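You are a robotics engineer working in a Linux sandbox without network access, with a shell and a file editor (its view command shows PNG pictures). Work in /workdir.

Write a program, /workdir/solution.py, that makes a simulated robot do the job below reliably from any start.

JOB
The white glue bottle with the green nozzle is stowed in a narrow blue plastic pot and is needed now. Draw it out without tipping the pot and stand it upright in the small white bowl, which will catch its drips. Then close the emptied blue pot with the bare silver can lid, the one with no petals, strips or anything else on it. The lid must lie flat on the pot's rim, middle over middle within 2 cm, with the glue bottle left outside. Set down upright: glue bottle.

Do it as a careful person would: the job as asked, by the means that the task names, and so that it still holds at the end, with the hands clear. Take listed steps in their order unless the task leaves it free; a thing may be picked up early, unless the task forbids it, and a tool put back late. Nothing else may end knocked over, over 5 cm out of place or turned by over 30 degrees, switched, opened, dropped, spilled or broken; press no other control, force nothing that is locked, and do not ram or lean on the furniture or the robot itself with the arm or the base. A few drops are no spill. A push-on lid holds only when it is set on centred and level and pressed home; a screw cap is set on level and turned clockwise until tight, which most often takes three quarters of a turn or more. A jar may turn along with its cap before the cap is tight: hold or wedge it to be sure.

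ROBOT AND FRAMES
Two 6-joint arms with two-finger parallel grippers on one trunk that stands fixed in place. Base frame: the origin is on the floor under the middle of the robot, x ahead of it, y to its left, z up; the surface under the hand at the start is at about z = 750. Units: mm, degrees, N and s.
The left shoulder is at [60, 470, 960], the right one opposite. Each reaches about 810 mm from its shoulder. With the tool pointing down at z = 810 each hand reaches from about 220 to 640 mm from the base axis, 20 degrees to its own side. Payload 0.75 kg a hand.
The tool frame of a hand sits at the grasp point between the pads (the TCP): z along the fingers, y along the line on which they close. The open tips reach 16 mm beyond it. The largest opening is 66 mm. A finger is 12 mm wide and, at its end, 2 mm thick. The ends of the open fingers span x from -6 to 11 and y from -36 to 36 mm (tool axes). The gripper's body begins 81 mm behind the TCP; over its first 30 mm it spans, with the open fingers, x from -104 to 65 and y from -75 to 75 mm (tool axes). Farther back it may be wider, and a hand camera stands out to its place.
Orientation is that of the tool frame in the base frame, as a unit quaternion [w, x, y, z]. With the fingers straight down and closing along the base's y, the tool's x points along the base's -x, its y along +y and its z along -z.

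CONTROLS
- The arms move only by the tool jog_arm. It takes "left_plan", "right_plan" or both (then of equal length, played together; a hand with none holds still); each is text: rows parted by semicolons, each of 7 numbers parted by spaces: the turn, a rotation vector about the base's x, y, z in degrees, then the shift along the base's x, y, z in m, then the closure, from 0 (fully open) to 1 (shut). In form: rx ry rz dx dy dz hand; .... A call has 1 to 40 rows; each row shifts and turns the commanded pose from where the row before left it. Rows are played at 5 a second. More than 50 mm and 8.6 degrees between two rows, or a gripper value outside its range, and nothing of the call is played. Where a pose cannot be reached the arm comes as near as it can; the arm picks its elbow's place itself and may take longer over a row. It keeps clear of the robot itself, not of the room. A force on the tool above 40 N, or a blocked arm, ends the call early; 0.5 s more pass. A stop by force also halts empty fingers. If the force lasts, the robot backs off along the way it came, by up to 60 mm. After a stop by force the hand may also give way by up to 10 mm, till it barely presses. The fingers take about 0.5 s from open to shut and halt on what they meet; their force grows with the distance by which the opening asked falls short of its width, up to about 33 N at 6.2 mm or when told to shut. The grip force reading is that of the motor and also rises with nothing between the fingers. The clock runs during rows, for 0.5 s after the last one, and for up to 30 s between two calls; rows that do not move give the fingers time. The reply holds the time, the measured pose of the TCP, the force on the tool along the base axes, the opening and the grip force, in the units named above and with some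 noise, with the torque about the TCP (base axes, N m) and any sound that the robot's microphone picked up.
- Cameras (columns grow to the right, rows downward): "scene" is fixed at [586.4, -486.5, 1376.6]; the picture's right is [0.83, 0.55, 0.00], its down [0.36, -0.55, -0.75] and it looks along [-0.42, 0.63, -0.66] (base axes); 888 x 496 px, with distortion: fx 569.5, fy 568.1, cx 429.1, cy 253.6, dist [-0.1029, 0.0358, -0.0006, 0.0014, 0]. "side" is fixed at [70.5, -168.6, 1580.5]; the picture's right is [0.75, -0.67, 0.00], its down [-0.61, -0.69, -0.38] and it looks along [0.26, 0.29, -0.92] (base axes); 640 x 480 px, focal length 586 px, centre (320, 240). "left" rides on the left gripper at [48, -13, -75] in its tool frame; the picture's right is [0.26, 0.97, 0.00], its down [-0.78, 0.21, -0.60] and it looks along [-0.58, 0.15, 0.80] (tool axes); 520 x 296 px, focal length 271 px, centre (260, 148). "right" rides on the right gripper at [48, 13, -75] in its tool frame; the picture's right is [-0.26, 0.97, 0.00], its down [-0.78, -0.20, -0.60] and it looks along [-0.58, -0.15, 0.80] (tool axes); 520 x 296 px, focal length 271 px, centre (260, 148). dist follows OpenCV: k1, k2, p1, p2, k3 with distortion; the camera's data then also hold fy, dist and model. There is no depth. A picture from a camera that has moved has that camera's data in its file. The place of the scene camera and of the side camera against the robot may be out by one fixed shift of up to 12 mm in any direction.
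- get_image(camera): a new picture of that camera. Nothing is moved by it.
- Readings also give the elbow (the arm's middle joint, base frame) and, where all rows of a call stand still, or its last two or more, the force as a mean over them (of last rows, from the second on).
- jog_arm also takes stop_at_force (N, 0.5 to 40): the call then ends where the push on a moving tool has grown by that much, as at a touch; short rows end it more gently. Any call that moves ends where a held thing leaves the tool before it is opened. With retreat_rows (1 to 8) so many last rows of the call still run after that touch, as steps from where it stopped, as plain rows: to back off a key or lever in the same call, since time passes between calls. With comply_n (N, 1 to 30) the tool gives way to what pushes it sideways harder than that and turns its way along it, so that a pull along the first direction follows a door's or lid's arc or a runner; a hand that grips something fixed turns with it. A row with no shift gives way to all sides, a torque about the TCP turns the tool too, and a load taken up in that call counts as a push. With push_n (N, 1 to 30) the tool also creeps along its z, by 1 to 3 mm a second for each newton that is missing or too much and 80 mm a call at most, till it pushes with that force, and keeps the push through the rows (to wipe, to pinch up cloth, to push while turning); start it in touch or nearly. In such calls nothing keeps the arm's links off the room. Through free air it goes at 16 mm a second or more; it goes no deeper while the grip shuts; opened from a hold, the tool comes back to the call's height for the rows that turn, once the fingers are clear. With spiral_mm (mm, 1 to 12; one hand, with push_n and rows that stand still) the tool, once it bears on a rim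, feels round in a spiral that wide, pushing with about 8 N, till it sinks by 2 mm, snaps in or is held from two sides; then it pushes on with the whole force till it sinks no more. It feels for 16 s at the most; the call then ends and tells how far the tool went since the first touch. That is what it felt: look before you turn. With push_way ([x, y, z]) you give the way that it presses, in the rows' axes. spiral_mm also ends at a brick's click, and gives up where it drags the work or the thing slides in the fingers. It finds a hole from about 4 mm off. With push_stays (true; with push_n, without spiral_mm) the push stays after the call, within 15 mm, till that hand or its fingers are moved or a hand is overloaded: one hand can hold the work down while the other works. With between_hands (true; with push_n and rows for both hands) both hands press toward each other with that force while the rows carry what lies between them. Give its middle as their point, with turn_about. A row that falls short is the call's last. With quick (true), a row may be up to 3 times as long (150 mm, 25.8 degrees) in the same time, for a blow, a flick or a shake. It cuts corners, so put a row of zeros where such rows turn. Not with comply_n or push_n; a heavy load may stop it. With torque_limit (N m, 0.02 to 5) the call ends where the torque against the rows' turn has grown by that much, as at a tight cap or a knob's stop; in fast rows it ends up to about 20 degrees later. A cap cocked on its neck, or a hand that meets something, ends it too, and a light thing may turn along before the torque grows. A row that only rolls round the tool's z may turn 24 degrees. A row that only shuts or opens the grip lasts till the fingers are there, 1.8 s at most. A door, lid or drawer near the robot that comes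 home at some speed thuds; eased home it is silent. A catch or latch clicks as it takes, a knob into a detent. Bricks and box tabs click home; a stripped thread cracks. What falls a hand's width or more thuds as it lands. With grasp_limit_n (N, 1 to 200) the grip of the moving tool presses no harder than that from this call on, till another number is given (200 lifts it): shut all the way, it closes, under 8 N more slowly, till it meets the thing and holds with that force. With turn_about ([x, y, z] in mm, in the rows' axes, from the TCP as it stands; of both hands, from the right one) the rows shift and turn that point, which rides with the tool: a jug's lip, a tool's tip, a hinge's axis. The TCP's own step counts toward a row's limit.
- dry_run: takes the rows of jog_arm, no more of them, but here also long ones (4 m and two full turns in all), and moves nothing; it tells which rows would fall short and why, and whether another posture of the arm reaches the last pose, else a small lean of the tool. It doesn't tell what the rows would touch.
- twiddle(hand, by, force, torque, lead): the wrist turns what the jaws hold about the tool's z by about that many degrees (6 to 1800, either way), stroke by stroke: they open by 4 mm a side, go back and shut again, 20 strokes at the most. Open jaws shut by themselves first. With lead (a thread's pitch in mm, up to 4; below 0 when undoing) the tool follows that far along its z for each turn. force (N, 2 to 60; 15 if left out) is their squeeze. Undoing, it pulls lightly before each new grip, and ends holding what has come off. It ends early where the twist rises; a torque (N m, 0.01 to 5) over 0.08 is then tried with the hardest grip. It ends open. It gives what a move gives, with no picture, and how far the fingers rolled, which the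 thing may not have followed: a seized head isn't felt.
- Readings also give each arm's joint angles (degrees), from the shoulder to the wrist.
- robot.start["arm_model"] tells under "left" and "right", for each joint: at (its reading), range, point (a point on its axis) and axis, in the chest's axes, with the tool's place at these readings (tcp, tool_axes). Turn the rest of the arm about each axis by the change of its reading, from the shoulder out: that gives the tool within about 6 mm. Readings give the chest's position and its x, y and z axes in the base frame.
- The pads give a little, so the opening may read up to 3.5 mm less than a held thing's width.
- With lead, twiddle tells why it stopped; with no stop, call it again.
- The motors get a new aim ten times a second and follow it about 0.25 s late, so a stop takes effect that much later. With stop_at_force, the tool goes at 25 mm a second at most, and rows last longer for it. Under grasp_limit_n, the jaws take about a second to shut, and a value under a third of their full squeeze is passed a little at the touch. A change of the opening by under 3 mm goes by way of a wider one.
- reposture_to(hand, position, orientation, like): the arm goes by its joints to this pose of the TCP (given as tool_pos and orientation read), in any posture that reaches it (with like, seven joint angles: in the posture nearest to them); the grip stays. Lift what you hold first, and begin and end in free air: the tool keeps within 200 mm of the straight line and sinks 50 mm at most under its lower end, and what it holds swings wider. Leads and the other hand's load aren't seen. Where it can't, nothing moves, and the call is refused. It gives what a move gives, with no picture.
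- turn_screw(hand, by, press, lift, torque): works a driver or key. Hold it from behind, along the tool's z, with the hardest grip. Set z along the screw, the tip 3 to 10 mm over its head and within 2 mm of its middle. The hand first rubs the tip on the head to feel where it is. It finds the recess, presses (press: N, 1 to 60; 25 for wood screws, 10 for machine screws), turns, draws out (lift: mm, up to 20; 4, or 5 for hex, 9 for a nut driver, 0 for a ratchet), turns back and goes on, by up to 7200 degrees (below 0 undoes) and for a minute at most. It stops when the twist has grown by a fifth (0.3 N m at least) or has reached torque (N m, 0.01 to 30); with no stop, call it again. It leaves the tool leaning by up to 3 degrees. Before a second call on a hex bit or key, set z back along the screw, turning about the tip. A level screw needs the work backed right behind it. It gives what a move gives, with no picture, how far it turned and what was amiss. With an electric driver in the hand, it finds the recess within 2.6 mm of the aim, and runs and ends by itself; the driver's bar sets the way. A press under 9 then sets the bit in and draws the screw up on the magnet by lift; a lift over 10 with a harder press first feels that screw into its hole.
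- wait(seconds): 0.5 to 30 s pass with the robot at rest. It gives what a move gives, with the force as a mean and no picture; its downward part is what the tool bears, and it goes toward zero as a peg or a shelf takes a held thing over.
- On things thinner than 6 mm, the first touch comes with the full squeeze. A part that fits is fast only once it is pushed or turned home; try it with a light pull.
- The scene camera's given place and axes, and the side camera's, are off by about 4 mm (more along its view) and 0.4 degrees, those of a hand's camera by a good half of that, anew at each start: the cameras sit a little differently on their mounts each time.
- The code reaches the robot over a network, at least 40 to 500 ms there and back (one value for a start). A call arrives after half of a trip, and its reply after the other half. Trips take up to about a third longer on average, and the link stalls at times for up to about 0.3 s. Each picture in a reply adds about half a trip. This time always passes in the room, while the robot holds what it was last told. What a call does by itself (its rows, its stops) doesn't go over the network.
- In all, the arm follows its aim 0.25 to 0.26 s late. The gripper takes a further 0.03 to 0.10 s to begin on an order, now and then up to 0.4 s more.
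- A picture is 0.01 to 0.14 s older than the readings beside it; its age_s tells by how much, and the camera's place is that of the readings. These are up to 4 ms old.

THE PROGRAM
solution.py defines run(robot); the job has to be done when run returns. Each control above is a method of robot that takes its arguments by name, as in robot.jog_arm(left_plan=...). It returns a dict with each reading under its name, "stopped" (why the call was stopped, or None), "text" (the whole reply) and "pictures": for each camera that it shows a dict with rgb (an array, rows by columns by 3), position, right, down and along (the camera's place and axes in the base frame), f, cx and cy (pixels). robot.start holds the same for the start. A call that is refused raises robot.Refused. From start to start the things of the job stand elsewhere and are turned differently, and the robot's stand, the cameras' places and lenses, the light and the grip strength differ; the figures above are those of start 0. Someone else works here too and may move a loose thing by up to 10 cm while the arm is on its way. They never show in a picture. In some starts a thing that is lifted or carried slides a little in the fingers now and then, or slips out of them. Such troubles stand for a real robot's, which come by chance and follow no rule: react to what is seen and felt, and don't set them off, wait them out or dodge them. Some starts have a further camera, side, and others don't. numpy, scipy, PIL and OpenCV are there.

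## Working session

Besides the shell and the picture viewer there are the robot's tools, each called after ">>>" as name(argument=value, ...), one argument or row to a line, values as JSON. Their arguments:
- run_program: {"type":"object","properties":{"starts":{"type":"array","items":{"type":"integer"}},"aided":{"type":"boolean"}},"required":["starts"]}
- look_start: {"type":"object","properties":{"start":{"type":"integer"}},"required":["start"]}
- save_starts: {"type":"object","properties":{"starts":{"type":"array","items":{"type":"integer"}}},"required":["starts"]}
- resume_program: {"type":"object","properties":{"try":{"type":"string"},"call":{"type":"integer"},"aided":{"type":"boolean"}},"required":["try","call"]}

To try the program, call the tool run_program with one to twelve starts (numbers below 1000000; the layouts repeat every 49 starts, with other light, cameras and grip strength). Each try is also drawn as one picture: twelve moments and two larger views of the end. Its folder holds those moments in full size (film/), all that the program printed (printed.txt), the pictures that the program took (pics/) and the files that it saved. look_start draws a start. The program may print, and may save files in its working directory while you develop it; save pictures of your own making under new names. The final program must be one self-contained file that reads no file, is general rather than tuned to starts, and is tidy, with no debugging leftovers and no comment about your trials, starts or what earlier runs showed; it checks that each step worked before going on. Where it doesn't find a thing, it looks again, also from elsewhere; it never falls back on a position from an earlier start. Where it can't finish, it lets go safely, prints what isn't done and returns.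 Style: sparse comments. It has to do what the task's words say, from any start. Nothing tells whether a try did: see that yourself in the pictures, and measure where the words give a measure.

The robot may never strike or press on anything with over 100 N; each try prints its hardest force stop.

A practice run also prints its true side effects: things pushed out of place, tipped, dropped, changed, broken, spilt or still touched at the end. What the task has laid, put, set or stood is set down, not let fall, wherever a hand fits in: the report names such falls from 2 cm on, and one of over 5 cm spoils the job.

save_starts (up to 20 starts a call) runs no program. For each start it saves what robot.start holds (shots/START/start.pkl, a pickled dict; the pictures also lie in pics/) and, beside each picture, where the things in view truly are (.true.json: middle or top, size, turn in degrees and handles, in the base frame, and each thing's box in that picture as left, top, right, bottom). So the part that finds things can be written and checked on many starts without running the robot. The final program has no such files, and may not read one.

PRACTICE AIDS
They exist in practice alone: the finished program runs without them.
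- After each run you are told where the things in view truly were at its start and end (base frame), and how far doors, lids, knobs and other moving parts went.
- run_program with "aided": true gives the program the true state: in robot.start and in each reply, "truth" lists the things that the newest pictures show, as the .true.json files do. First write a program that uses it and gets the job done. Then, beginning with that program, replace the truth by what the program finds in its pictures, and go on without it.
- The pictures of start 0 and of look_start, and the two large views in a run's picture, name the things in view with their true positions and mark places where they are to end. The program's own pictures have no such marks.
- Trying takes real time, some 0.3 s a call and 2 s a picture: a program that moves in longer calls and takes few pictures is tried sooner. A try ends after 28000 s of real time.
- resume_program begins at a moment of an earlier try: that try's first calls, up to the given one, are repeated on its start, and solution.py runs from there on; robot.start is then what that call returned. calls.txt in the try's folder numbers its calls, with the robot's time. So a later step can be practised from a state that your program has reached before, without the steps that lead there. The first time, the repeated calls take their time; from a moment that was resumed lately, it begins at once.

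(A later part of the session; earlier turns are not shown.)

>>> run_program(
  starts=[2000,2001,2002,2003,2004,2005,2006,2007,2008,2009,2010,2011],
  aided=false,
)

```text
start 2000: the program ran to its end; ended at 231 s after 114 calls; force stops 0; side effects: none; picture: runs/041_start2000/film.png
truly, at the start (base frame, mm): glue bottle middle [470.0, 90.0, 812.0], turned -90.0 degrees; bead bowl top [324.0, 267.0, 757.0], turned 82.0 degrees; bare can lid middle [380.0, -110.0, 836.0], turned -90.0 degrees; plastic pot middle [470.0, 90.0, 796.0], turned -90.0 degrees; glue nozzle middle [470.0, 90.0, 883.0], turned to 180.0 degrees (shut 0.0, open 180.0); glue bottle collar middle [470.0, 90.0, 865.0], turned -90.0 degrees; bead jar middle [380.0, -110.0, 792.0], turned -90.0 degrees; bowl middle [324.0, 267.0, 769.0], turned 82.0 degrees; hot glue stick middle [531.0, 438.0, 884.0], slid to 0.0 (shut 0.0, open 44.0); paper sheet middle [583.0, -49.0, 750.0]; glue gun switch middle [571.0, 445.0, 907.0], slid to 0.0 (shut 0.0, open 12.0); paper rose middle [601.0, 170.0, 802.0], turned -90.0 degrees; paper sheet middle [570.0, -220.0, 751.0]; paper rose middle [666.0, 46.0, 801.0], turned -90.0 degrees; can lid with two petals middle [659.0, -119.0, 791.0], turned -90.0 degrees; paper scrap middle [624.0, 200.0, 790.0]
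truly, at the end (base frame, mm): glue bottle middle [330.0, 266.0, 815.0], turned -85.0 degrees; bead bowl top [325.0, 266.0, 757.0], turned 83.0 degrees; bare can lid middle [472.0, 85.0, 843.0], turned -74.0 degrees; plastic pot middle [471.0, 90.0, 796.0], turned -90.0 degrees; glue nozzle middle [330.0, 266.0, 886.0], turned to 180.0 degrees (shut 0.0, open 180.0); glue bottle collar middle [330.0, 266.0, 868.0], turned -85.0 degrees; bowl middle [325.0, 266.0, 769.0], turned 83.0 degrees; bead jar middle [380.0, -110.0, 792.0], turned -90.0 degrees; paper sheet middle [583.0, -49.0, 750.0]; paper rose middle [666.0, 46.0, 801.0], turned -90.0 degrees; hot glue stick middle [531.0, 438.0, 884.0], slid to 0.0 (shut 0.0, open 44.0); paper rose middle [601.0, 170.0, 802.0], turned -90.0 degrees; can lid with two petals middle [659.0, -119.0, 791.0], turned -90.0 degrees; pencil middle [697.0, 10.0, 793.0], turned 68.0 degrees; tassel stand middle [672.0, 167.0, 838.0], turned -90.0 degrees; paper petal middle [694.0, -94.0, 801.0]
truly, parts that move: glue nozzle turns from 0 (shut) to 180 (open) degrees: 180 at the start, 180 to 180 on the way, 180 at the end; hot glue stick slides from 0 (shut) to 44 (open) mm: 0 at the start, 0 to 0 on the way, 0 at the end; glue gun switch slides from 0 (shut) to 12 (open) mm: 0 at the start, 0 to 0 on the way, 0 at the end; glue gun trigger slides from 0 (shut) to 10 (open) mm: -0 at the start, -0 to -0 on the way, -0 at the end

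start 2001: the program ran to its end; ended at 224 s after 116 calls; force stops 0; side effects: none; picture: runs/041_start2001/film.png
truly, at the start (base frame, mm): glue bottle middle [520.0, 40.0, 812.0], turned -90.0 degrees; bead bowl top [405.0, -3.0, 757.0], turned 18.0 degrees; bare can lid middle [430.0, -160.0, 836.0], turned -90.0 degrees; plastic pot middle [520.0, 40.0, 796.0], turned -90.0 degrees; bead jar middle [430.0, -160.0, 792.0], turned -90.0 degrees; glue nozzle middle [520.0, 40.0, 883.0], turned to 180.0 degrees (shut 0.0, open 180.0); bowl middle [405.0, -3.0, 769.0], turned 18.0 degrees; glue bottle collar middle [520.0, 40.0, 865.0], turned -90.0 degrees; paper sheet middle [620.0, -270.0, 751.0]; paper sheet middle [633.0, -99.0, 750.0]; can lid with two petals middle [709.0, -169.0, 791.0], turned -90.0 degrees; ruler middle [735.0, -254.0, 791.0], turned -121.0 degrees; paper petal middle [744.0, -144.0, 801.0]; paper petal middle [753.0, -166.0, 802.0]; paper rose middle [716.0, -4.0, 801.0], turned -90.0 degrees
truly, at the end (base frame, mm): glue bottle middle [407.0, -3.0, 815.0], turned -104.0 degrees; bare can lid middle [519.0, 35.0, 843.0], turned -74.0 degrees; plastic pot middle [521.0, 40.0, 796.0], turned -90.0 degrees; glue nozzle middle [407.0, -3.0, 886.0], turned to 180.0 degrees (shut 0.0, open 180.0); glue bottle collar middle [407.0, -3.0, 868.0], turned -104.0 degrees; bowl middle [405.0, -3.0, 769.0], turned 18.0 degrees; bead jar middle [430.0, -160.0, 792.0], turned -90.0 degrees; paper sheet middle [633.0, -99.0, 750.0]; paper rose middle [716.0, -4.0, 801.0], turned -90.0 degrees; paper rose middle [651.0, 120.0, 802.0], turned -90.0 degrees; can lid with two petals middle [709.0, -169.0, 791.0],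 turned -90.0 degrees; pencil middle [747.0, -40.0, 793.0], turned 68.0 degrees; tassel stand middle [722.0, 117.0, 838.0], turned -90.0 degrees; paper petal middle [744.0, -144.0, 801.0]; paper scrap middle [692.0, 125.0, 790.0]; paper scrap middle [674.0, 150.0, 790.0]
truly, parts that move: glue nozzle turns from 0 (shut) to 180 (open) degrees: 180 at the start, 180 to 180 on the way, 180 at the end; hot glue stick slides from 0 (shut) to 44 (open) mm: 0 at the start, 0 to 0 on the way, 0 at the end; glue gun switch slides from 0 (shut) to 12 (open) mm: 0 at the start, 0 to 0 on the way, 0 at the end; glue gun trigger slides from 0 (shut) to 10 (open) mm: -0 at the start, -0 to -0 on the way, -0 at the end

start 2002: the program ran to its end; ended at 254 s after 114 calls; force stops 0; side effects: none; picture: runs/041_start2002/film.png
truly, at the start (base frame, mm): glue bottle middle [470.0, 40.0, 812.0], turned -90.0 degrees; bead bowl top [331.0, 97.0, 757.0], turned 51.0 degrees; bare can lid middle [380.0, -160.0, 836.0], turned -90.0 degrees; plastic pot middle [470.0, 40.0, 796.0], turned -90.0 degrees; bead jar middle [380.0, -160.0, 792.0], turned -90.0 degrees; glue nozzle middle [470.0, 40.0, 883.0], turned to 180.0 degrees (shut 0.0, open 180.0); glue bottle collar middle [470.0, 40.0, 865.0], turned -90.0 degrees; bowl middle [331.0, 97.0, 769.0], turned 51.0 degrees; paper sheet middle [583.0, -99.0, 750.0]; paper sheet middle [570.0, -270.0, 751.0]; can lid with two petals middle [659.0, -169.0, 791.0], turned -90.0 degrees; paper petal middle [694.0, -144.0, 801.0]; paper petal middle [703.0, -166.0, 802.0]; hot glue stick middle [531.0, 388.0, 884.0], slid to 0.0 (shut 0.0, open 44.0); ruler middle [685.0, -254.0, 791.0], turned -121.0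 degrees; paper rose middle [666.0, -4.0, 801.0], turned -90.0 degrees
truly, at the end (base frame, mm): glue bottle middle [328.0, 94.0, 815.0], turned -95.0 degrees; bead bowl top [331.0, 97.0, 757.0], turned 51.0 degrees; bare can lid middle [472.0, 33.0, 843.0], turned -66.0 degrees; plastic pot middle [471.0, 40.0, 796.0], turned -90.0 degrees; glue nozzle middle [328.0, 94.0, 886.0], turned to 180.0 degrees (shut 0.0, open 180.0); glue bottle collar middle [328.0, 94.0, 868.0], turned -95.0 degrees; bowl middle [331.0, 97.0, 769.0], turned 51.0 degrees; bead jar middle [380.0, -160.0, 792.0], turned -90.0 degrees; paper sheet middle [583.0, -99.0, 750.0]; paper rose middle [666.0, -4.0, 801.0], turned -90.0 degrees; paper rose middle [601.0, 120.0, 802.0], turned -90.0 degrees; pencil middle [697.0, -40.0, 793.0], turned 68.0 degrees; can lid with two petals middle [659.0, -169.0, 791.0], turned -90.0 degrees; paper petal middle [694.0, -144.0, 801.0]; tassel stand middle [672.0, 117.0, 838.0], turned -90.0 degrees; paper scrap middle [642.0, 125.0, 790.0]
truly, parts that move: glue nozzle turns from 0 (shut) to 180 (open) degrees: 180 at the start, 180 to 180 on the way, 180 at the end; hot glue stick slides from 0 (shut) to 44 (open) mm: 0 at the start, 0 to 0 on the way, 0 at the end; glue gun switch slides from 0 (shut) to 12 (open) mm: 0 at the start, 0 to 0 on the way, 0 at the end; glue gun trigger slides from 0 (shut) to 10 (open) mm: -0 at the start, -0 to -0 on the way, -0 at the end

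start 2003: the program ran to its end; ended at 245 s after 128 calls; force stops 0; side effects: none; picture: runs/041_start2003/film.png
truly, at the start (base frame, mm): glue bottle middle [520.0, 40.0, 812.0], turned -90.0 degrees; bead bowl top [278.0, 75.0, 757.0], turned -142.0 degrees; bare can lid middle [430.0, -160.0, 836.0], turned -90.0 degrees; plastic pot middle [520.0, 40.0, 796.0], turned -90.0 degrees; glue nozzle middle [520.0, 40.0, 883.0], turned to 180.0 degrees (shut 0.0, open 180.0); glue bottle collar middle [520.0, 40.0, 865.0], turned -90.0 degrees; bowl middle [278.0, 75.0, 769.0], turned -142.0 degrees; bead jar middle [430.0, -160.0, 792.0], turned -90.0 degrees; hot glue stick middle [581.0, 388.0, 884.0], slid to 0.0 (shut 0.0, open 44.0); paper rose middle [651.0, 120.0, 802.0], turned -90.0 degrees; paper scrap middle [674.0, 150.0, 790.0]; paper scrap middle [692.0, 125.0, 790.0]; tassel stand middle [722.0, 117.0, 838.0], turned -90.0 degrees
truly, at the end (base frame, mm): glue bottle middle [280.0, 72.0, 815.0], turned -110.0 degrees; bead bowl top [279.0, 75.0, 757.0], turned -142.0 degrees; bare can lid middle [520.0, 31.0, 843.0], turned -75.0 degrees; plastic pot middle [519.0, 39.0, 796.0], turned -90.0 degrees; glue nozzle middle [280.0, 72.0, 886.0], turned to 180.0 degrees (shut 0.0, open 180.0); glue bottle collar middle [280.0, 72.0, 868.0], turned -110.0 degrees; bowl middle [279.0, 75.0, 769.0], turned -142.0 degrees; bead jar middle [430.0, -160.0, 792.0], turned -90.0 degrees; paper sheet middle [633.0, -99.0, 750.0]; paper rose middle [716.0, -4.0, 801.0], turned -90.0 degrees; paper rose middle [651.0, 120.0, 802.0], turned -90.0 degrees; can lid with two petals middle [709.0, -169.0, 791.0], turned -90.0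 degrees; pencil middle [747.0, -40.0, 793.0], turned 68.0 degrees; paper petal middle [744.0, -144.0, 801.0]; tassel stand middle [722.0, 117.0, 838.0], turned -90.0 degrees; paper scrap middle [692.0, 125.0, 790.0]
truly, parts that move: glue nozzle turns from 0 (shut) to 180 (open) degrees: 180 at the start, 180 to 180 on the way, 180 at the end; hot glue stick slides from 0 (shut) to 44 (open) mm: 0 at the start, 0 to 0 on the way, 0 at the end; glue gun trigger slides from 0 (shut) to 10 (open) mm: -0 at the start, -0 to -0 on the way, -0 at the end

start 2004: the program ran to its end; ended at 247 s after 114 calls; force stops 0; side effects: none; picture: runs/041_start2004/film.png
truly, at the start (base frame, mm): glue bottle middle [470.0, 40.0, 812.0], turned -90.0 degrees; bead bowl top [326.0, 46.0, 757.0], turned -126.0 degrees; bare can lid middle [380.0, -160.0, 836.0], turned -90.0 degrees; plastic pot middle [470.0, 40.0, 796.0], turned -90.0 degrees; glue nozzle middle [470.0, 40.0, 883.0], turned to 180.0 degrees (shut 0.0, open 180.0); bead jar middle [380.0, -160.0, 792.0], turned -90.0 degrees; glue bottle collar middle [470.0, 40.0, 865.0], turned -90.0 degrees; bowl middle [326.0, 46.0, 769.0], turned -126.0 degrees; paper sheet middle [583.0, -99.0, 750.0]; paper sheet middle [570.0, -270.0, 751.0]; hot glue stick middle [531.0, 388.0, 884.0], slid to 0.0 (shut 0.0, open 44.0); paper rose middle [601.0, 120.0, 802.0], turned -90.0 degrees; can lid with two petals middle [659.0, -169.0, 791.0], turned -90.0 degrees
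truly, at the end (base frame, mm): glue bottle middle [329.0, 41.0, 815.0], turned -88.0 degrees; bead bowl top [327.0, 44.0, 757.0], turned -126.0 degrees; bare can lid middle [472.0, 34.0, 843.0], turned -66.0 degrees; plastic pot middle [471.0, 40.0, 796.0], turned -91.0 degrees; glue nozzle middle [329.0, 41.0, 886.0], turned to 180.0 degrees (shut 0.0, open 180.0); glue bottle collar middle [329.0, 41.0, 868.0], turned -88.0 degrees; bowl middle [327.0, 44.0, 769.0], turned -126.0 degrees; bead jar middle [380.0, -160.0, 792.0], turned -90.0 degrees; paper rose middle [666.0, -4.0, 801.0], turned -90.0 degrees; paper sheet middle [583.0, -99.0, 750.0]; paper rose middle [601.0, 120.0, 802.0], turned -90.0 degrees; pencil middle [697.0, -40.0, 793.0], turned 68.0 degrees; can lid with two petals middle [659.0, -169.0, 791.0], turned -90.0 degrees; tassel stand middle [672.0, 117.0, 838.0], turned -90.0 degrees; paper petal middle [694.0, -144.0, 801.0]; paper scrap middle [642.0, 125.0, 790.0]
truly, parts that move: glue nozzle turns from 0 (shut) to 180 (open) degrees: 180 at the start, 180 to 180 on the way, 180 at the end; hot glue stick slides from 0 (shut) to 44 (open) mm: 0 at the start, 0 to 0 on the way, 0 at the end; glue gun switch slides from 0 (shut) to 12 (open) mm: 0 at the start, 0 to 0 on the way, 0 at the end; glue gun trigger slides from 0 (shut) to 10 (open) mm: -0 at the start, -0 to -0 on the way, -0 at the end

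start 2005: the program ran to its end; ended at 290 s after 126 calls; force stops 0; side effects: none; picture: runs/041_start2005/film.png
truly, at the start (base frame, mm): glue bottle middle [470.0, 40.0, 812.0], turned -90.0 degrees; bead bowl top [254.0, 87.0, 757.0], turned -131.0 degrees; bare can lid middle [380.0, -160.0, 836.0], turned -90.0 degrees; plastic pot middle [470.0, 40.0, 796.0], turned -90.0 degrees; bead jar middle [380.0, -160.0, 792.0], turned -90.0 degrees; glue nozzle middle [470.0, 40.0, 883.0], turned to 180.0 degrees (shut 0.0, open 180.0); glue bottle collar middle [470.0, 40.0, 865.0], turned -90.0 degrees; bowl middle [254.0, 87.0, 769.0], turned -131.0 degrees; paper sheet middle [583.0, -99.0, 750.0]; paper sheet middle [570.0, -270.0, 751.0]; paper rose middle [601.0, 120.0, 802.0], turned -90.0 degrees; can lid with two petals middle [659.0, -169.0, 791.0], turned -90.0 degrees; hot glue stick middle [531.0, 388.0, 884.0], slid to 0.0 (shut 0.0, open 44.0)
truly, at the end (base frame, mm): glue bottle middle [260.0, 84.0, 815.0], turned -102.0 degrees; bead bowl top [254.0, 87.0, 757.0], turned -131.0 degrees; bare can lid middle [472.0, 30.0, 843.0], turned -63.0 degrees; plastic pot middle [474.0, 39.0, 796.0], turned -91.0 degrees; glue nozzle middle [260.0, 84.0, 886.0], turned to 180.0 degrees (shut 0.0, open 180.0); glue bottle collar middle [260.0, 84.0, 868.0], turned -102.0 degrees; bowl middle [254.0, 87.0, 769.0], turned -131.0 degrees; bead jar middle [380.0, -160.0, 792.0], turned -90.0 degrees; paper rose middle [666.0, -4.0, 801.0], turned -90.0 degrees; paper sheet middle [583.0, -99.0, 750.0]; paper rose middle [601.0, 120.0, 802.0], turned -90.0 degrees; pencil middle [697.0, -40.0, 793.0], turned 68.0 degrees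; can lid with two petals middle [659.0, -169.0, 791.0], turned -90.0 degrees; paper petal middle [694.0, -144.0, 801.0]; tassel stand middle [672.0, 117.0, 838.0], turned -90.0 degrees; paper scrap middle [642.0, 125.0, 790.0]
truly, parts that move: glue nozzle turns from 0 (shut) to 180 (open) degrees: 180 at the start, 180 to 180 on the way, 180 at the end; hot glue stick slides from 0 (shut) to 44 (open) mm: 0 at the start, 0 to 0 on the way, 0 at the end; glue gun switch slides from 0 (shut) to 12 (open) mm: 0 at the start, 0 to 0 on the way, 0 at the end; glue gun trigger slides from 0 (shut) to 10 (open) mm: -0 at the start, -0 to -0 on the way, -0 at the end

start 2006: the program ran to its end; ended at 226 s after 109 calls; force stops 0; side effects: none; picture: runs/041_start2006/film.png
truly, at the start (base frame, mm): glue bottle middle [470.0, 40.0, 812.0], turned -90.0 degrees; bead bowl top [262.0, 190.0, 757.0], turned 0.0 degrees; bare can lid middle [380.0, -160.0, 836.0], turned -90.0 degrees; plastic pot middle [470.0, 40.0, 796.0], turned -90.0 degrees; bead jar middle [380.0, -160.0, 792.0], turned -90.0 degrees; glue nozzle middle [470.0, 40.0, 883.0], turned to 180.0 degrees (shut 0.0, open 180.0); glue bottle collar middle [470.0, 40.0, 865.0], turned -90.0 degrees; bowl middle [262.0, 190.0, 769.0], turned 0.0 degrees; paper sheet middle [583.0, -99.0, 750.0]; paper sheet middle [570.0, -270.0, 751.0]; can lid with two petals middle [659.0, -169.0, 791.0], turned -90.0 degrees; hot glue stick middle [531.0, 388.0, 884.0], slid to 0.0 (shut 0.0, open 44.0); paper petal middle [694.0, -144.0, 801.0]; paper rose middle [601.0, 120.0, 802.0], turned -90.0 degrees; paper petal middle [703.0, -166.0, 802.0]; ruler middle [685.0, -254.0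, 791.0], turned -121.0 degrees
truly, at the end (base frame, mm): glue bottle middle [262.0, 187.0, 815.0], turned -98.0 degrees; bead bowl top [263.0, 190.0, 757.0], turned 0.0 degrees; bare can lid middle [471.0, 33.0, 843.0], turned -64.0 degrees; plastic pot middle [471.0, 39.0, 796.0], turned -90.0 degrees; glue nozzle middle [262.0, 187.0, 886.0], turned to 180.0 degrees (shut 0.0, open 180.0); glue bottle collar middle [262.0, 187.0, 868.0], turned -98.0 degrees; bowl middle [263.0, 190.0, 769.0], turned 0.0 degrees; bead jar middle [380.0, -160.0, 792.0], turned -90.0 degrees; paper rose middle [666.0, -4.0, 801.0], turned -90.0 degrees; paper sheet middle [583.0, -99.0, 750.0]; paper rose middle [601.0, 120.0, 802.0], turned -90.0 degrees; pencil middle [697.0, -40.0, 793.0], turned 68.0 degrees; can lid with two petals middle [659.0, -169.0, 791.0], turned -90.0 degrees; paper petal middle [694.0, -144.0, 801.0]; tassel stand middle [672.0, 117.0, 838.0], turned -90.0 degrees; paper scrap middle [642.0, 125.0, 790.0]
truly, parts that move: glue nozzle turns from 0 (shut) to 180 (open) degrees: 180 at the start, 180 to 180 on the way, 180 at the end; hot glue stick slides from 0 (shut) to 44 (open) mm: 0 at the start, 0 to 0 on the way, 0 at the end; glue gun switch slides from 0 (shut) to 12 (open) mm: 0 at the start, 0 to 0 on the way, 0 at the end; glue gun trigger slides from 0 (shut) to 10 (open) mm: -0 at the start, -0 to -0 on the way, -0 at the end

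start 2007: the program ran to its end; ended at 230 s after 113 calls; force stops 0; side effects: none; picture: runs/041_start2007/film.png
truly, at the start (base frame, mm): glue bottle middle [470.0, 40.0, 812.0], turned -90.0 degrees; bead bowl top [325.0, 179.0, 757.0], turned 27.0 degrees; bare can lid middle [380.0, -160.0, 836.0], turned -90.0 degrees; plastic pot middle [470.0, 40.0, 796.0], turned -90.0 degrees; bead jar middle [380.0, -160.0, 792.0], turned -90.0 degrees; glue nozzle middle [470.0, 40.0, 883.0], turned to 180.0 degrees (shut 0.0, open 180.0); glue bottle collar middle [470.0, 40.0, 865.0], turned -90.0 degrees; bowl middle [325.0, 179.0, 769.0], turned 27.0 degrees; paper sheet middle [583.0, -99.0, 750.0]; paper sheet middle [570.0, -270.0, 751.0]; paper rose middle [601.0, 120.0, 802.0], turned -90.0 degrees; can lid with two petals middle [659.0, -169.0, 791.0], turned -90.0 degrees; paper scrap middle [624.0, 150.0, 790.0]; paper petal middle [694.0, -144.0, 801.0]; paper petal middle [703.0, -166.0, 802.0]; ruler middle [685.0, -254.0, 791.0], turned -121.0 degrees
truly, at the end (base frame, mm): glue bottle middle [329.0, 177.0, 815.0], turned -85.0 degrees; bead bowl top [325.0, 179.0, 757.0], turned 28.0 degrees; bare can lid middle [473.0, 36.0, 843.0], turned -64.0 degrees; plastic pot middle [470.0, 40.0, 796.0], turned -89.0 degrees; glue nozzle middle [329.0, 177.0, 886.0], turned to 180.0 degrees (shut 0.0, open 180.0); glue bottle collar middle [329.0, 177.0, 868.0], turned -85.0 degrees; bowl middle [325.0, 179.0, 769.0], turned 28.0 degrees; bead jar middle [380.0, -160.0, 792.0], turned -90.0 degrees; paper rose middle [666.0, -4.0, 801.0], turned -90.0 degrees; paper sheet middle [583.0, -99.0, 750.0]; paper rose middle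 [601.0, 120.0, 802.0], turned -90.0 degrees; pencil middle [697.0, -40.0, 793.0], turned 68.0 degrees; can lid with two petals middle [659.0, -169.0, 791.0], turned -90.0 degrees; tassel stand middle [672.0, 117.0, 838.0], turned -90.0 degrees; paper petal middle [694.0, -144.0, 801.0]; hot glue stick middle [531.0, 388.0, 884.0], slid to 0.0 (shut 0.0, open 44.0)
truly, parts that move: glue nozzle turns from 0 (shut) to 180 (open) degrees: 180 at the start, 180 to 180 on the way, 180 at the end; glue gun trigger slides from 0 (shut) to 10 (open) mm: -0 at the start, -0 to -0 on the way, -0 at the end; hot glue stick slides from 0 (shut) to 44 (open) mm: 0 at the start, 0 to 0 on the way, 0 at the end

start 2008: the program ran to its end; ended at 303 s after 158 calls; force stops 0; side effects: none; picture: runs/041_start2008/film.png
truly, at the start (base frame, mm): glue bottle middle [470.0, 40.0, 812.0], turned -90.0 degrees; bead bowl top [344.0, 22.0, 757.0], turned -162.0 degrees; bare can lid middle [380.0, -160.0, 836.0], turned -90.0 degrees; plastic pot middle [470.0, 40.0, 796.0], turned -90.0 degrees; bead jar middle [380.0, -160.0, 792.0], turned -90.0 degrees; glue nozzle middle [470.0, 40.0, 883.0], turned to 180.0 degrees (shut 0.0, open 180.0); glue bottle collar middle [470.0, 40.0, 865.0], turned -90.0 degrees; bowl middle [344.0, 22.0, 769.0], turned -162.0 degrees; paper sheet middle [570.0, -270.0, 751.0]; paper sheet middle [583.0, -99.0, 750.0]; can lid with two petals middle [659.0, -169.0, 791.0], turned -90.0 degrees; ruler middle [685.0, -254.0, 791.0], turned -121.0 degrees; paper petal middle [694.0, -144.0, 801.0]; paper petal middle [703.0, -166.0, 802.0]; paper rose middle [601.0, 120.0, 802.0], turned -90.0 degrees; paper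 strip middle [707.0, -280.0, 792.0]
truly, at the end (base frame, mm): glue bottle middle [344.0, 22.0, 815.0], turned -97.0 degrees; bare can lid middle [473.0, 32.0, 843.0], turned -65.0 degrees; plastic pot middle [471.0, 39.0, 796.0], turned -89.0 degrees; glue nozzle middle [344.0, 22.0, 886.0], turned to 180.0 degrees (shut 0.0, open 180.0); glue bottle collar middle [344.0, 22.0, 868.0], turned -97.0 degrees; bowl middle [344.0, 22.0, 769.0], turned -162.0 degrees; bead jar middle [380.0, -160.0, 792.0], turned -90.0 degrees; paper sheet middle [583.0, -99.0, 750.0]; paper rose middle [666.0, -4.0, 801.0], turned -90.0 degrees; paper rose middle [601.0, 120.0, 802.0], turned -90.0 degrees; can lid with two petals middle [659.0, -169.0, 791.0], turned -90.0 degrees; pencil middle [697.0, -40.0, 793.0], turned 68.0 degrees; paper petal middle [694.0, -144.0, 801.0]; tassel stand middle [672.0, 117.0, 838.0], turned -90.0 degrees; paper petal middle [703.0, -166.0, 802.0]; paper scrap middle [722.0, -73.0, 790.0]
truly, parts that move: glue nozzle turns from 0 (shut) to 180 (open) degrees: 180 at the start, 180 to 180 on the way, 180 at the end; hot glue stick slides from 0 (shut) to 44 (open) mm: 0 at the start, 0 to 0 on the way, 0 at the end; glue gun switch slides from 0 (shut) to 12 (open) mm: 0 at the start, 0 to 0 on the way, 0 at the end; glue gun trigger slides from 0 (shut) to 10 (open) mm: -0 at the start, -0 to -0 on the way, -0 at the end

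start 2009: the program ran to its end; ended at 275 s after 130 calls; force stops 0; side effects: none; picture: runs/041_start2009/film.png
truly, at the start (base frame, mm): glue bottle middle [470.0, 40.0, 812.0], turned -90.0 degrees; bead bowl top [362.0, 156.0, 757.0], turned 138.0 degrees; bare can lid middle [380.0, -160.0, 836.0], turned -90.0 degrees; plastic pot middle [470.0, 40.0, 796.0], turned -90.0 degrees; glue nozzle middle [470.0, 40.0, 883.0], turned to 180.0 degrees (shut 0.0, open 180.0); glue bottle collar middle [470.0, 40.0, 865.0], turned -90.0 degrees; bowl middle [362.0, 156.0, 769.0], turned 138.0 degrees; hot glue stick middle [531.0, 388.0, 884.0], slid to 0.0 (shut 0.0, open 44.0); bead jar middle [380.0, -160.0, 792.0], turned -90.0 degrees; paper rose middle [601.0, 120.0, 802.0], turned -90.0 degrees; paper scrap middle [624.0, 150.0, 790.0]; glue gun middle [621.0, 404.0, 838.0], turned 10.0 degrees; paper scrap middle [642.0, 125.0, 790.0]; glue gun trigger middle [616.0, 403.0, 849.0], slid to -0.0 (shut 0.0, open 10.0); tassel stand middle [672.0, 117.0, 838.0], turned -90.0 degrees; wiping cloth middle [649.0, 203.0, 751.0]
truly, at the end (base frame, mm): glue bottle middle [366.0, 153.0, 815.0], turned -83.0 degrees; bead bowl top [363.0, 156.0, 757.0], turned 139.0 degrees; bare can lid middle [473.0, 32.0, 843.0], turned -66.0 degrees; plastic pot middle [472.0, 40.0, 796.0], turned -90.0 degrees; glue nozzle middle [366.0, 153.0, 886.0], turned to 180.0 degrees (shut 0.0, open 180.0); glue bottle collar middle [366.0, 153.0, 868.0], turned -83.0 degrees; bowl middle [363.0, 156.0, 769.0], turned 139.0 degrees; bead jar middle [380.0, -160.0, 792.0], turned -90.0 degrees; paper rose middle [666.0, -4.0, 801.0], turned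 -90.0 degrees; paper sheet middle [583.0, -99.0, 750.0]; paper rose middle [601.0, 120.0, 802.0], turned -90.0 degrees; pencil middle [697.0, -40.0, 793.0], turned 68.0 degrees; can lid with two petals middle [659.0, -169.0, 791.0], turned -90.0 degrees; tassel stand middle [672.0, 117.0, 838.0], turned -90.0 degrees; paper petal middle [694.0, -144.0, 801.0]; hot glue stick middle [531.0, 388.0, 884.0], slid to 0.0 (shut 0.0, open 44.0)
truly, parts that move: glue nozzle turns from 0 (shut) to 180 (open) degrees: 180 at the start, 180 to 180 on the way, 180 at the end; hot glue stick slides from 0 (shut) to 44 (open) mm: 0 at the start, 0 to 0 on the way, 0 at the end; glue gun trigger slides from 0 (shut) to 10 (open) mm: -0 at the start, -0 to -0 on the way, -0 at the end

start 2010: the program ran to its end; ended at 232 s after 112 calls; force stops 0; side effects: none; picture: runs/041_start2010/film.png
truly, at the start (base frame, mm): glue bottle middle [520.0, 40.0, 812.0], turned -90.0 degrees; bead bowl top [268.0, 27.0, 757.0], turned -87.0 degrees; bare can lid middle [430.0, -160.0, 836.0], turned -90.0 degrees; plastic pot middle [520.0, 40.0, 796.0], turned -90.0 degrees; glue nozzle middle [520.0, 40.0, 883.0], turned to 180.0 degrees (shut 0.0, open 180.0); glue bottle collar middle [520.0, 40.0, 865.0], turned -90.0 degrees; bead jar middle [430.0, -160.0, 792.0], turned -90.0 degrees; bowl middle [268.0, 27.0, 769.0], turned -87.0 degrees; hot glue stick middle [581.0, 388.0, 884.0], slid to 0.0 (shut 0.0, open 44.0); glue gun switch middle [621.0, 395.0, 907.0], slid to 0.0 (shut 0.0, open 12.0); paper rose middle [651.0, 120.0, 802.0], turned -90.0 degrees; paper scrap middle [674.0, 150.0, 790.0]
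truly, at the end (base frame, mm): glue bottle middle [266.0, 21.0, 815.0], turned -100.0 degrees; bead bowl top [269.0, 24.0, 757.0], turned -87.0 degrees; bare can lid middle [522.0, 32.0, 843.0], turned -74.0 degrees; plastic pot middle [520.0, 39.0, 796.0], turned -89.0 degrees; glue nozzle middle [266.0, 21.0, 886.0], turned to 180.0 degrees (shut 0.0, open 180.0); glue bottle collar middle [266.0, 21.0, 868.0], turned -100.0 degrees; bowl middle [269.0, 24.0, 769.0], turned -87.0 degrees; bead jar middle [430.0, -160.0, 792.0], turned -90.0 degrees; paper sheet middle [633.0, -99.0, 750.0]; paper rose middle [716.0, -4.0, 801.0], turned -90.0 degrees; paper rose middle [651.0, 120.0, 802.0], turned -90.0 degrees; can lid with two petals middle [709.0, -169.0, 791.0], turned -90.0 degrees; pencil middle [747.0, -40.0, 793.0], turned 68.0 degrees; paper petal middle [744.0, -144.0, 801.0]; tassel stand middle [722.0, 117.0, 838.0], turned -90.0 degrees; paper petal middle [753.0, -166.0, 802.0]
truly, parts that move: glue nozzle turns from 0 (shut) to 180 (open) degrees: 180 at the start, 180 to 180 on the way, 180 at the end; hot glue stick slides from 0 (shut) to 44 (open) mm: 0 at the start, 0 to 0 on the way, 0 at the end; glue gun switch slides from 0 (shut) to 12 (open) mm: 0 at the start, 0 to 0 on the way, 0 at the end; glue gun trigger slides from 0 (shut) to 10 (open) mm: -0 at the start, -0 to -0 on the way, -0 at the end

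start 2011: the program ran to its end; ended at 224 s after 114 calls; force stops 0; side effects: none; picture: runs/041_start2011/film.png
truly, at the start (base frame, mm): glue bottle middle [470.0, -10.0, 812.0], turned -90.0 degrees; bead bowl top [247.0, 5.0, 757.0], turned -54.0 degrees; bare can lid middle [380.0, -210.0, 836.0], turned -90.0 degrees; plastic pot middle [470.0, -10.0, 796.0], turned -90.0 degrees; glue nozzle middle [470.0, -10.0, 883.0], turned to 180.0 degrees (shut 0.0, open 180.0); bead jar middle [380.0, -210.0, 792.0], turned -90.0 degrees; glue bottle collar middle [470.0, -10.0, 865.0], turned -90.0 degrees; paper sheet middle [570.0, -320.0, 751.0]; ruler middle [685.0, -304.0, 791.0], turned -121.0 degrees; can lid with two petals middle [660.0, -219.0, 791.0], turned -90.0 degrees; bowl middle [247.0, 5.0, 769.0], turned -54.0 degrees; paper strip middle [707.0, -329.0, 792.0]; hot glue stick middle [531.0, 338.0, 884.0], slid to 0.0 (shut 0.0, open 44.0); paper petal middle [703.0, -216.0, 802.0]; paper sheet middle [583.0, -149.0, 750.0]; paper petal middle [694.0, -194.0, 801.0]
truly, at the end (base frame, mm): glue bottle middle [246.0, 2.0, 815.0], turned -108.0 degrees; bead bowl top [247.0, 5.0, 757.0], turned -54.0 degrees; bare can lid middle [471.0, -15.0, 843.0], turned -66.0 degrees; plastic pot middle [471.0, -10.0, 796.0], turned -90.0 degrees; glue nozzle middle [246.0, 2.0, 886.0], turned to 180.0 degrees (shut 0.0, open 180.0); glue bottle collar middle [246.0, 2.0, 868.0], turned -108.0 degrees; bowl middle [247.0, 5.0, 769.0], turned -54.0 degrees; bead jar middle [380.0, -210.0, 792.0], turned -90.0 degrees; paper rose middle [666.0, -54.0, 801.0], turned -90.0 degrees; paper sheet middle [583.0, -149.0, 750.0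]; paper rose middle [601.0, 70.0, 802.0], turned -90.0 degrees; pencil middle [697.0, -90.0, 793.0], turned 68.0 degrees; can lid with two petals middle [660.0, -219.0, 791.0], turned -90.0 degrees; paper petal middle [694.0, -194.0, 801.0]; tassel stand middle [672.0, 67.0, 838.0], turned -90.0 degrees; paper scrap middle [642.0, 75.0, 790.0]
truly, parts that move: glue nozzle turns from 0 (shut) to 180 (open) degrees: 180 at the start, 180 to 180 on the way, 180 at the end; hot glue stick slides from 0 (shut) to 44 (open) mm: 0 at the start, 0 to 0 on the way, 0 at the end; glue gun switch slides from 0 (shut) to 12 (open) mm: 0 at the start, 0 to 0 on the way, 0 at the end; glue gun trigger slides from 0 (shut) to 10 (open) mm: -0 at the start, -0 to -0 on the way, -0 at the end
```

View /workdir/runs/041_start2008/film.png

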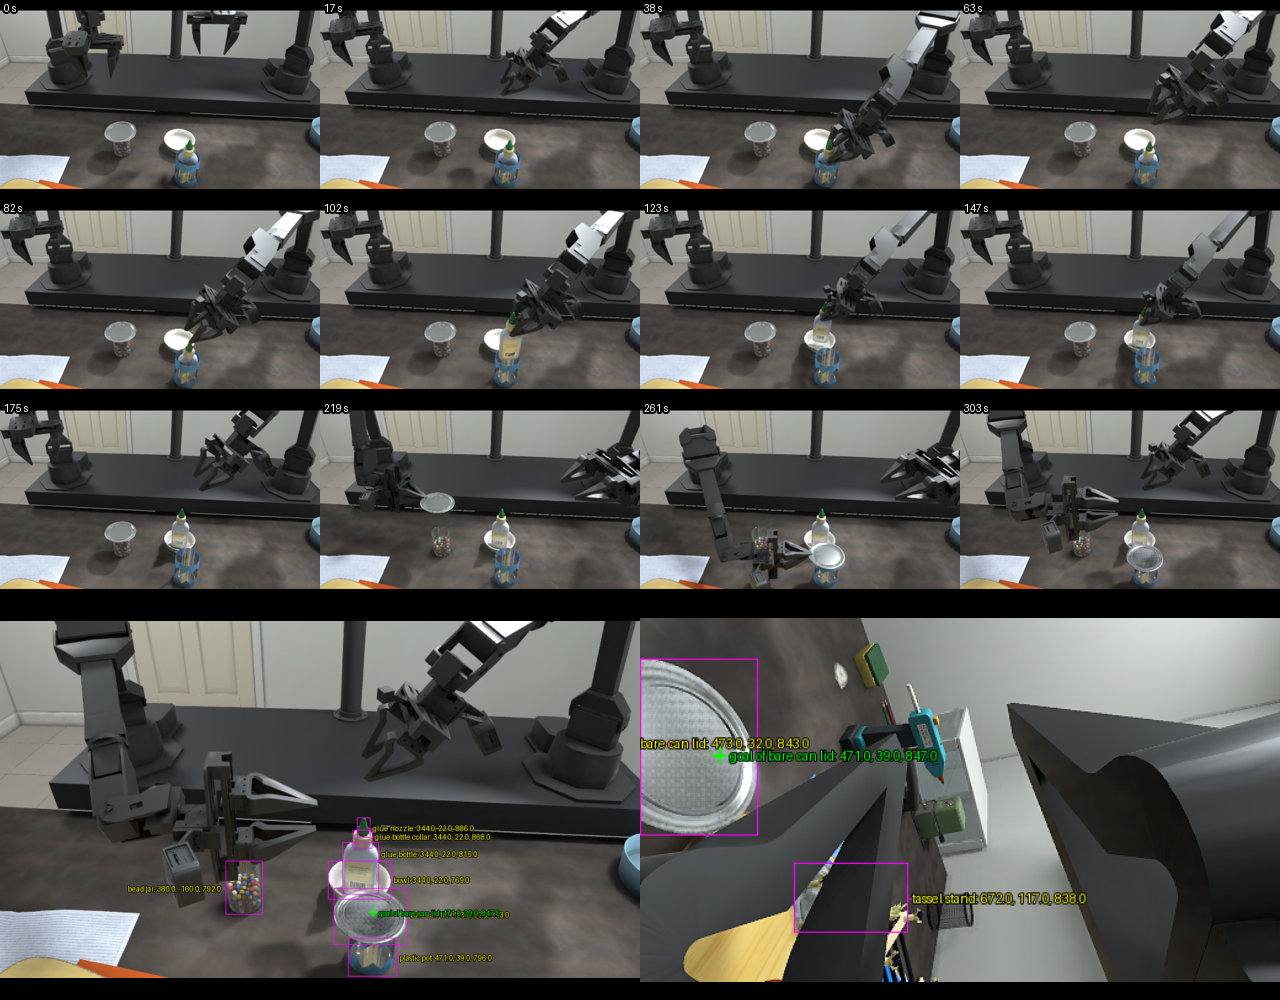

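View /workdir/runs/041_start2005/film.png

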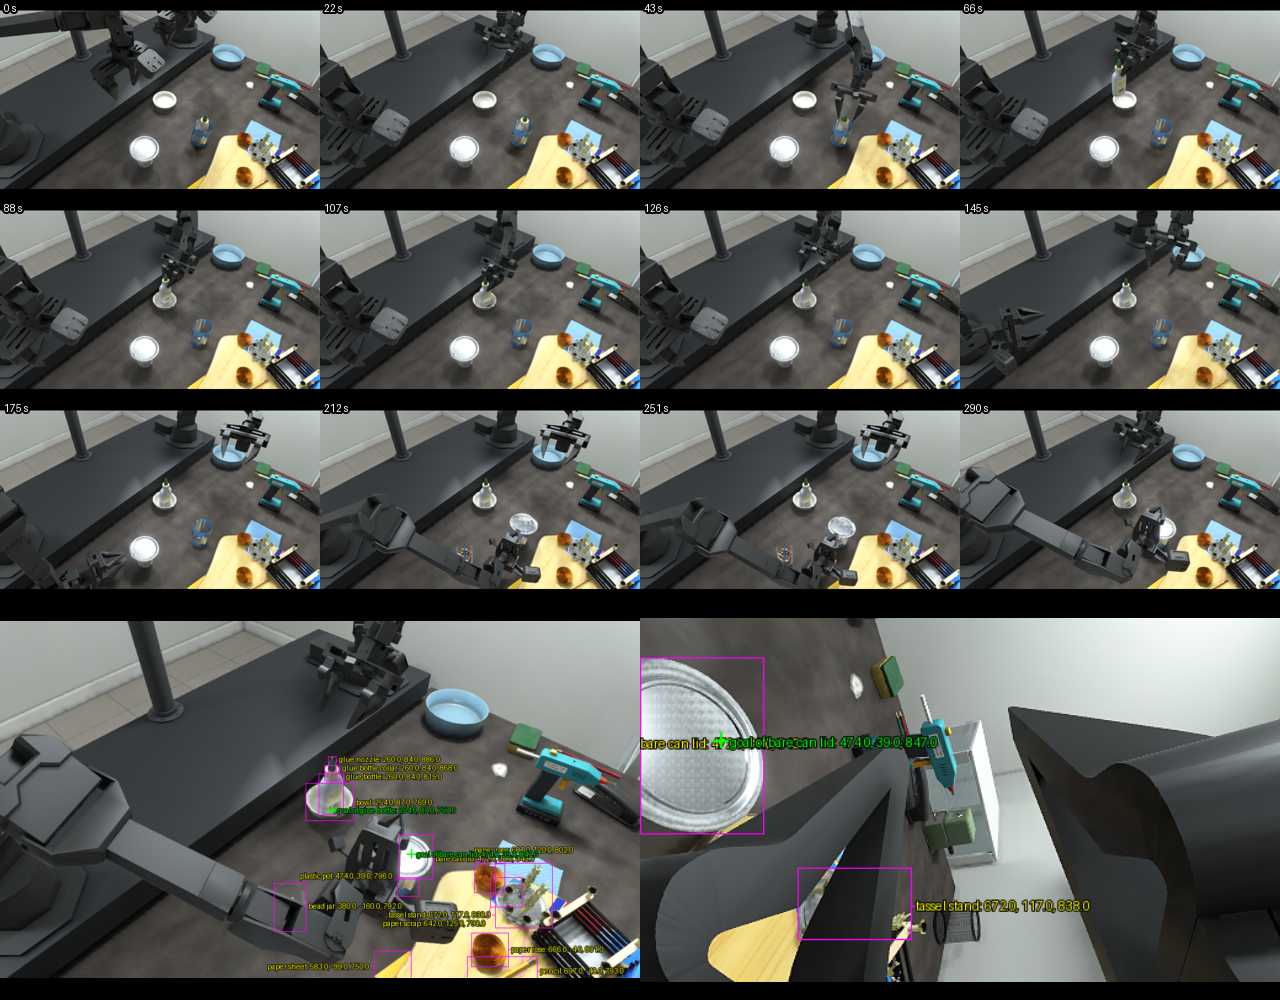

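```bash
cd /workdir; cp solution.py final_v3.py; for d in runs/041_start*; do echo "$d printed: $(wc -c < $d/printed.txt) bytes"; done; ls runs/041_start2008; cut -c1-150 runs/041_start2008/calls.txt | head -110
```

```text
runs/041_start2000 printed: 0 bytes
runs/041_start2001 printed: 0 bytes
runs/041_start2002 printed: 0 bytes
runs/041_start2003 printed: 0 bytes
runs/041_start2004 printed: 0 bytes
runs/041_start2005 printed: 0 bytes
runs/041_start2006 printed: 0 bytes
runs/041_start2007 printed: 0 bytes
runs/041_start2008 printed: 0 bytes
runs/041_start2009 printed: 0 bytes
runs/041_start2010 printed: 0 bytes
runs/041_start2011 printed: 0 bytes
calls.txt
film
film.png
pics
printed.txt
solution.py
1 1.4 s reposture_to
2 3.1 s reposture_to
3 3.1 s get_image
4 3.5 s get_image
5 3.8 s get_image
6 12.0 s jog_arm
7 12.1 s get_image
8 14.6 s jog_arm
9 14.7 s get_image
10 17.3 s jog_arm
11 19.9 s jog_arm
12 19.9 s get_image
13 24.0 s jog_arm
14 24.0 s get_image
15 26.4 s jog_arm
16 28.8 s jog_arm
17 28.8 s get_image
18 31.9 s jog_arm
19 31.9 s get_image
20 35.3 s jog_arm
21 35.4 s get_image
22 38.1 s jog_arm
23 39.7 s jog_arm
24 44.5 s jog_arm
25 44.6 s get_image
26 49.5 s jog_arm
27 51.2 s jog_arm
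28 53.0 s jog_arm
29 54.8 s jog_arm
30 56.5 s jog_arm
31 58.3 s jog_arm
32 59.3 s jog_arm
33 60.4 s jog_arm
34 63.4 s jog_arm
35 64.6 s jog_arm
36 67.2 s jog_arm
37 67.2 s get_image
38 70.3 s jog_arm
39 70.3 s get_image
40 73.0 s jog_arm
41 75.6 s jog_arm
42 75.7 s get_image
43 79.8 s jog_arm
44 79.9 s get_image
45 82.3 s jog_arm
46 84.7 s jog_arm
47 84.8 s get_image
48 88.0 s jog_arm
49 88.0 s get_image
50 91.8 s jog_arm
51 93.5 s jog_arm
52 93.6 s get_image
53 95.8 s jog_arm
54 97.2 s jog_arm
55 102.0 s jog_arm
56 102.0 s get_image
57 105.9 s jog_arm
58 109.7 s jog_arm
59 109.8 s get_image
60 115.6 s jog_arm
61 118.5 s jog_arm
62 118.6 s get_image
63 122.7 s jog_arm
64 124.5 s jog_arm
65 124.5 s get_image
66 128.9 s jog_arm
67 130.7 s jog_arm
68 130.7 s get_image
69 134.9 s jog_arm
70 136.6 s jog_arm
71 138.4 s jog_arm
72 140.2 s jog_arm
73 142.0 s jog_arm
74 143.7 s jog_arm
75 145.5 s jog_arm
76 147.3 s jog_arm
77 149.1 s jog_arm
78 150.8 s jog_arm
79 152.6 s jog_arm
80 154.4 s jog_arm
81 154.4 s get_image
82 157.3 s jog_arm
83 158.3 s jog_arm
84 161.7 s jog_arm
85 162.9 s jog_arm
86 164.6 s jog_arm
87 164.7 s get_image
88 168.8 s jog_arm
89 168.8 s get_image
90 172.8 s jog_arm
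91 175.0 s jog_arm
92 175.1 s get_image
93 175.4 s get_image
94 175.7 s get_image
95 184.4 s reposture_to
96 184.5 s get_image
97 188.1 s jog_arm
98 188.2 s get_image
99 191.8 s jog_arm
100 191.9 s get_image
101 195.1 s jog_arm
102 195.1 s get_image
103 197.3 s jog_arm
104 200.5 s jog_arm
105 200.5 s get_image
106 204.0 s jog_arm
107 204.0 s get_image
108 207.5 s jog_arm
109 207.5 s get_image
110 210.7 s jog_arm
```

```bash
cd /workdir; ls runs/041_start2008/pics | grep png | head -30; python - <<'E'
import cv2,glob,numpy as np
fs=sorted(glob.glob('runs/041_start2008/pics/*left.png'))
print([f.split('/')[-1] for f in fs])
E
```

```text
000_left.png
000_right.png
000_scene.png
000_side.png
003_scene.png
004_side.png
005_left.png
008_left.png
010_left.png
014_left.png
017_left.png
020_left.png
023_left.png
025_left.png
031_left.png
046_left.png
049_left.png
053_left.png
055_left.png
059_left.png
062_left.png
066_left.png
071_left.png
075_left.png
079_left.png
083_left.png
087_left.png
102_left.png
109_left.png
112_left.png
['000_left.png', '005_left.png', '008_left.png', '010_left.png', '014_left.png', '017_left.png', '020_left.png', '023_left.png', '025_left.png', '031_left.png', '046_left.png', '049_left.png', '053_left.png', '055_left.png', '059_left.png', '062_left.png', '066_left.png', '071_left.png', '075_left.png', '079_left.png', '083_left.png', '087_left.png', '102_left.png', '109_left.png', '112_left.png', '117_left.png', '122_left.png', '124_left.png', '127_left.png', '143_left.png', '145_left.png', '148_left.png', '164_left.png', '178_left.png', '183_left.png', '186_left.png', '188_left.png']
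```

```bash
cd /workdir; python - <<'E'
import cv2,numpy as np
ims=[]
for n in ('025','031','066','071'):
    im=cv2.imread(f'runs/041_start2008/pics/{n}_left.png'); cv2.putText(im,n,(8,22),0,0.7,(0,255,255),2); ims.append(im)
cv2.imwrite('v/slide2008.png',np.vstack([np.hstack(ims[:2]),np.hstack(ims[2:])]))
E
```

```text
(no output)
```

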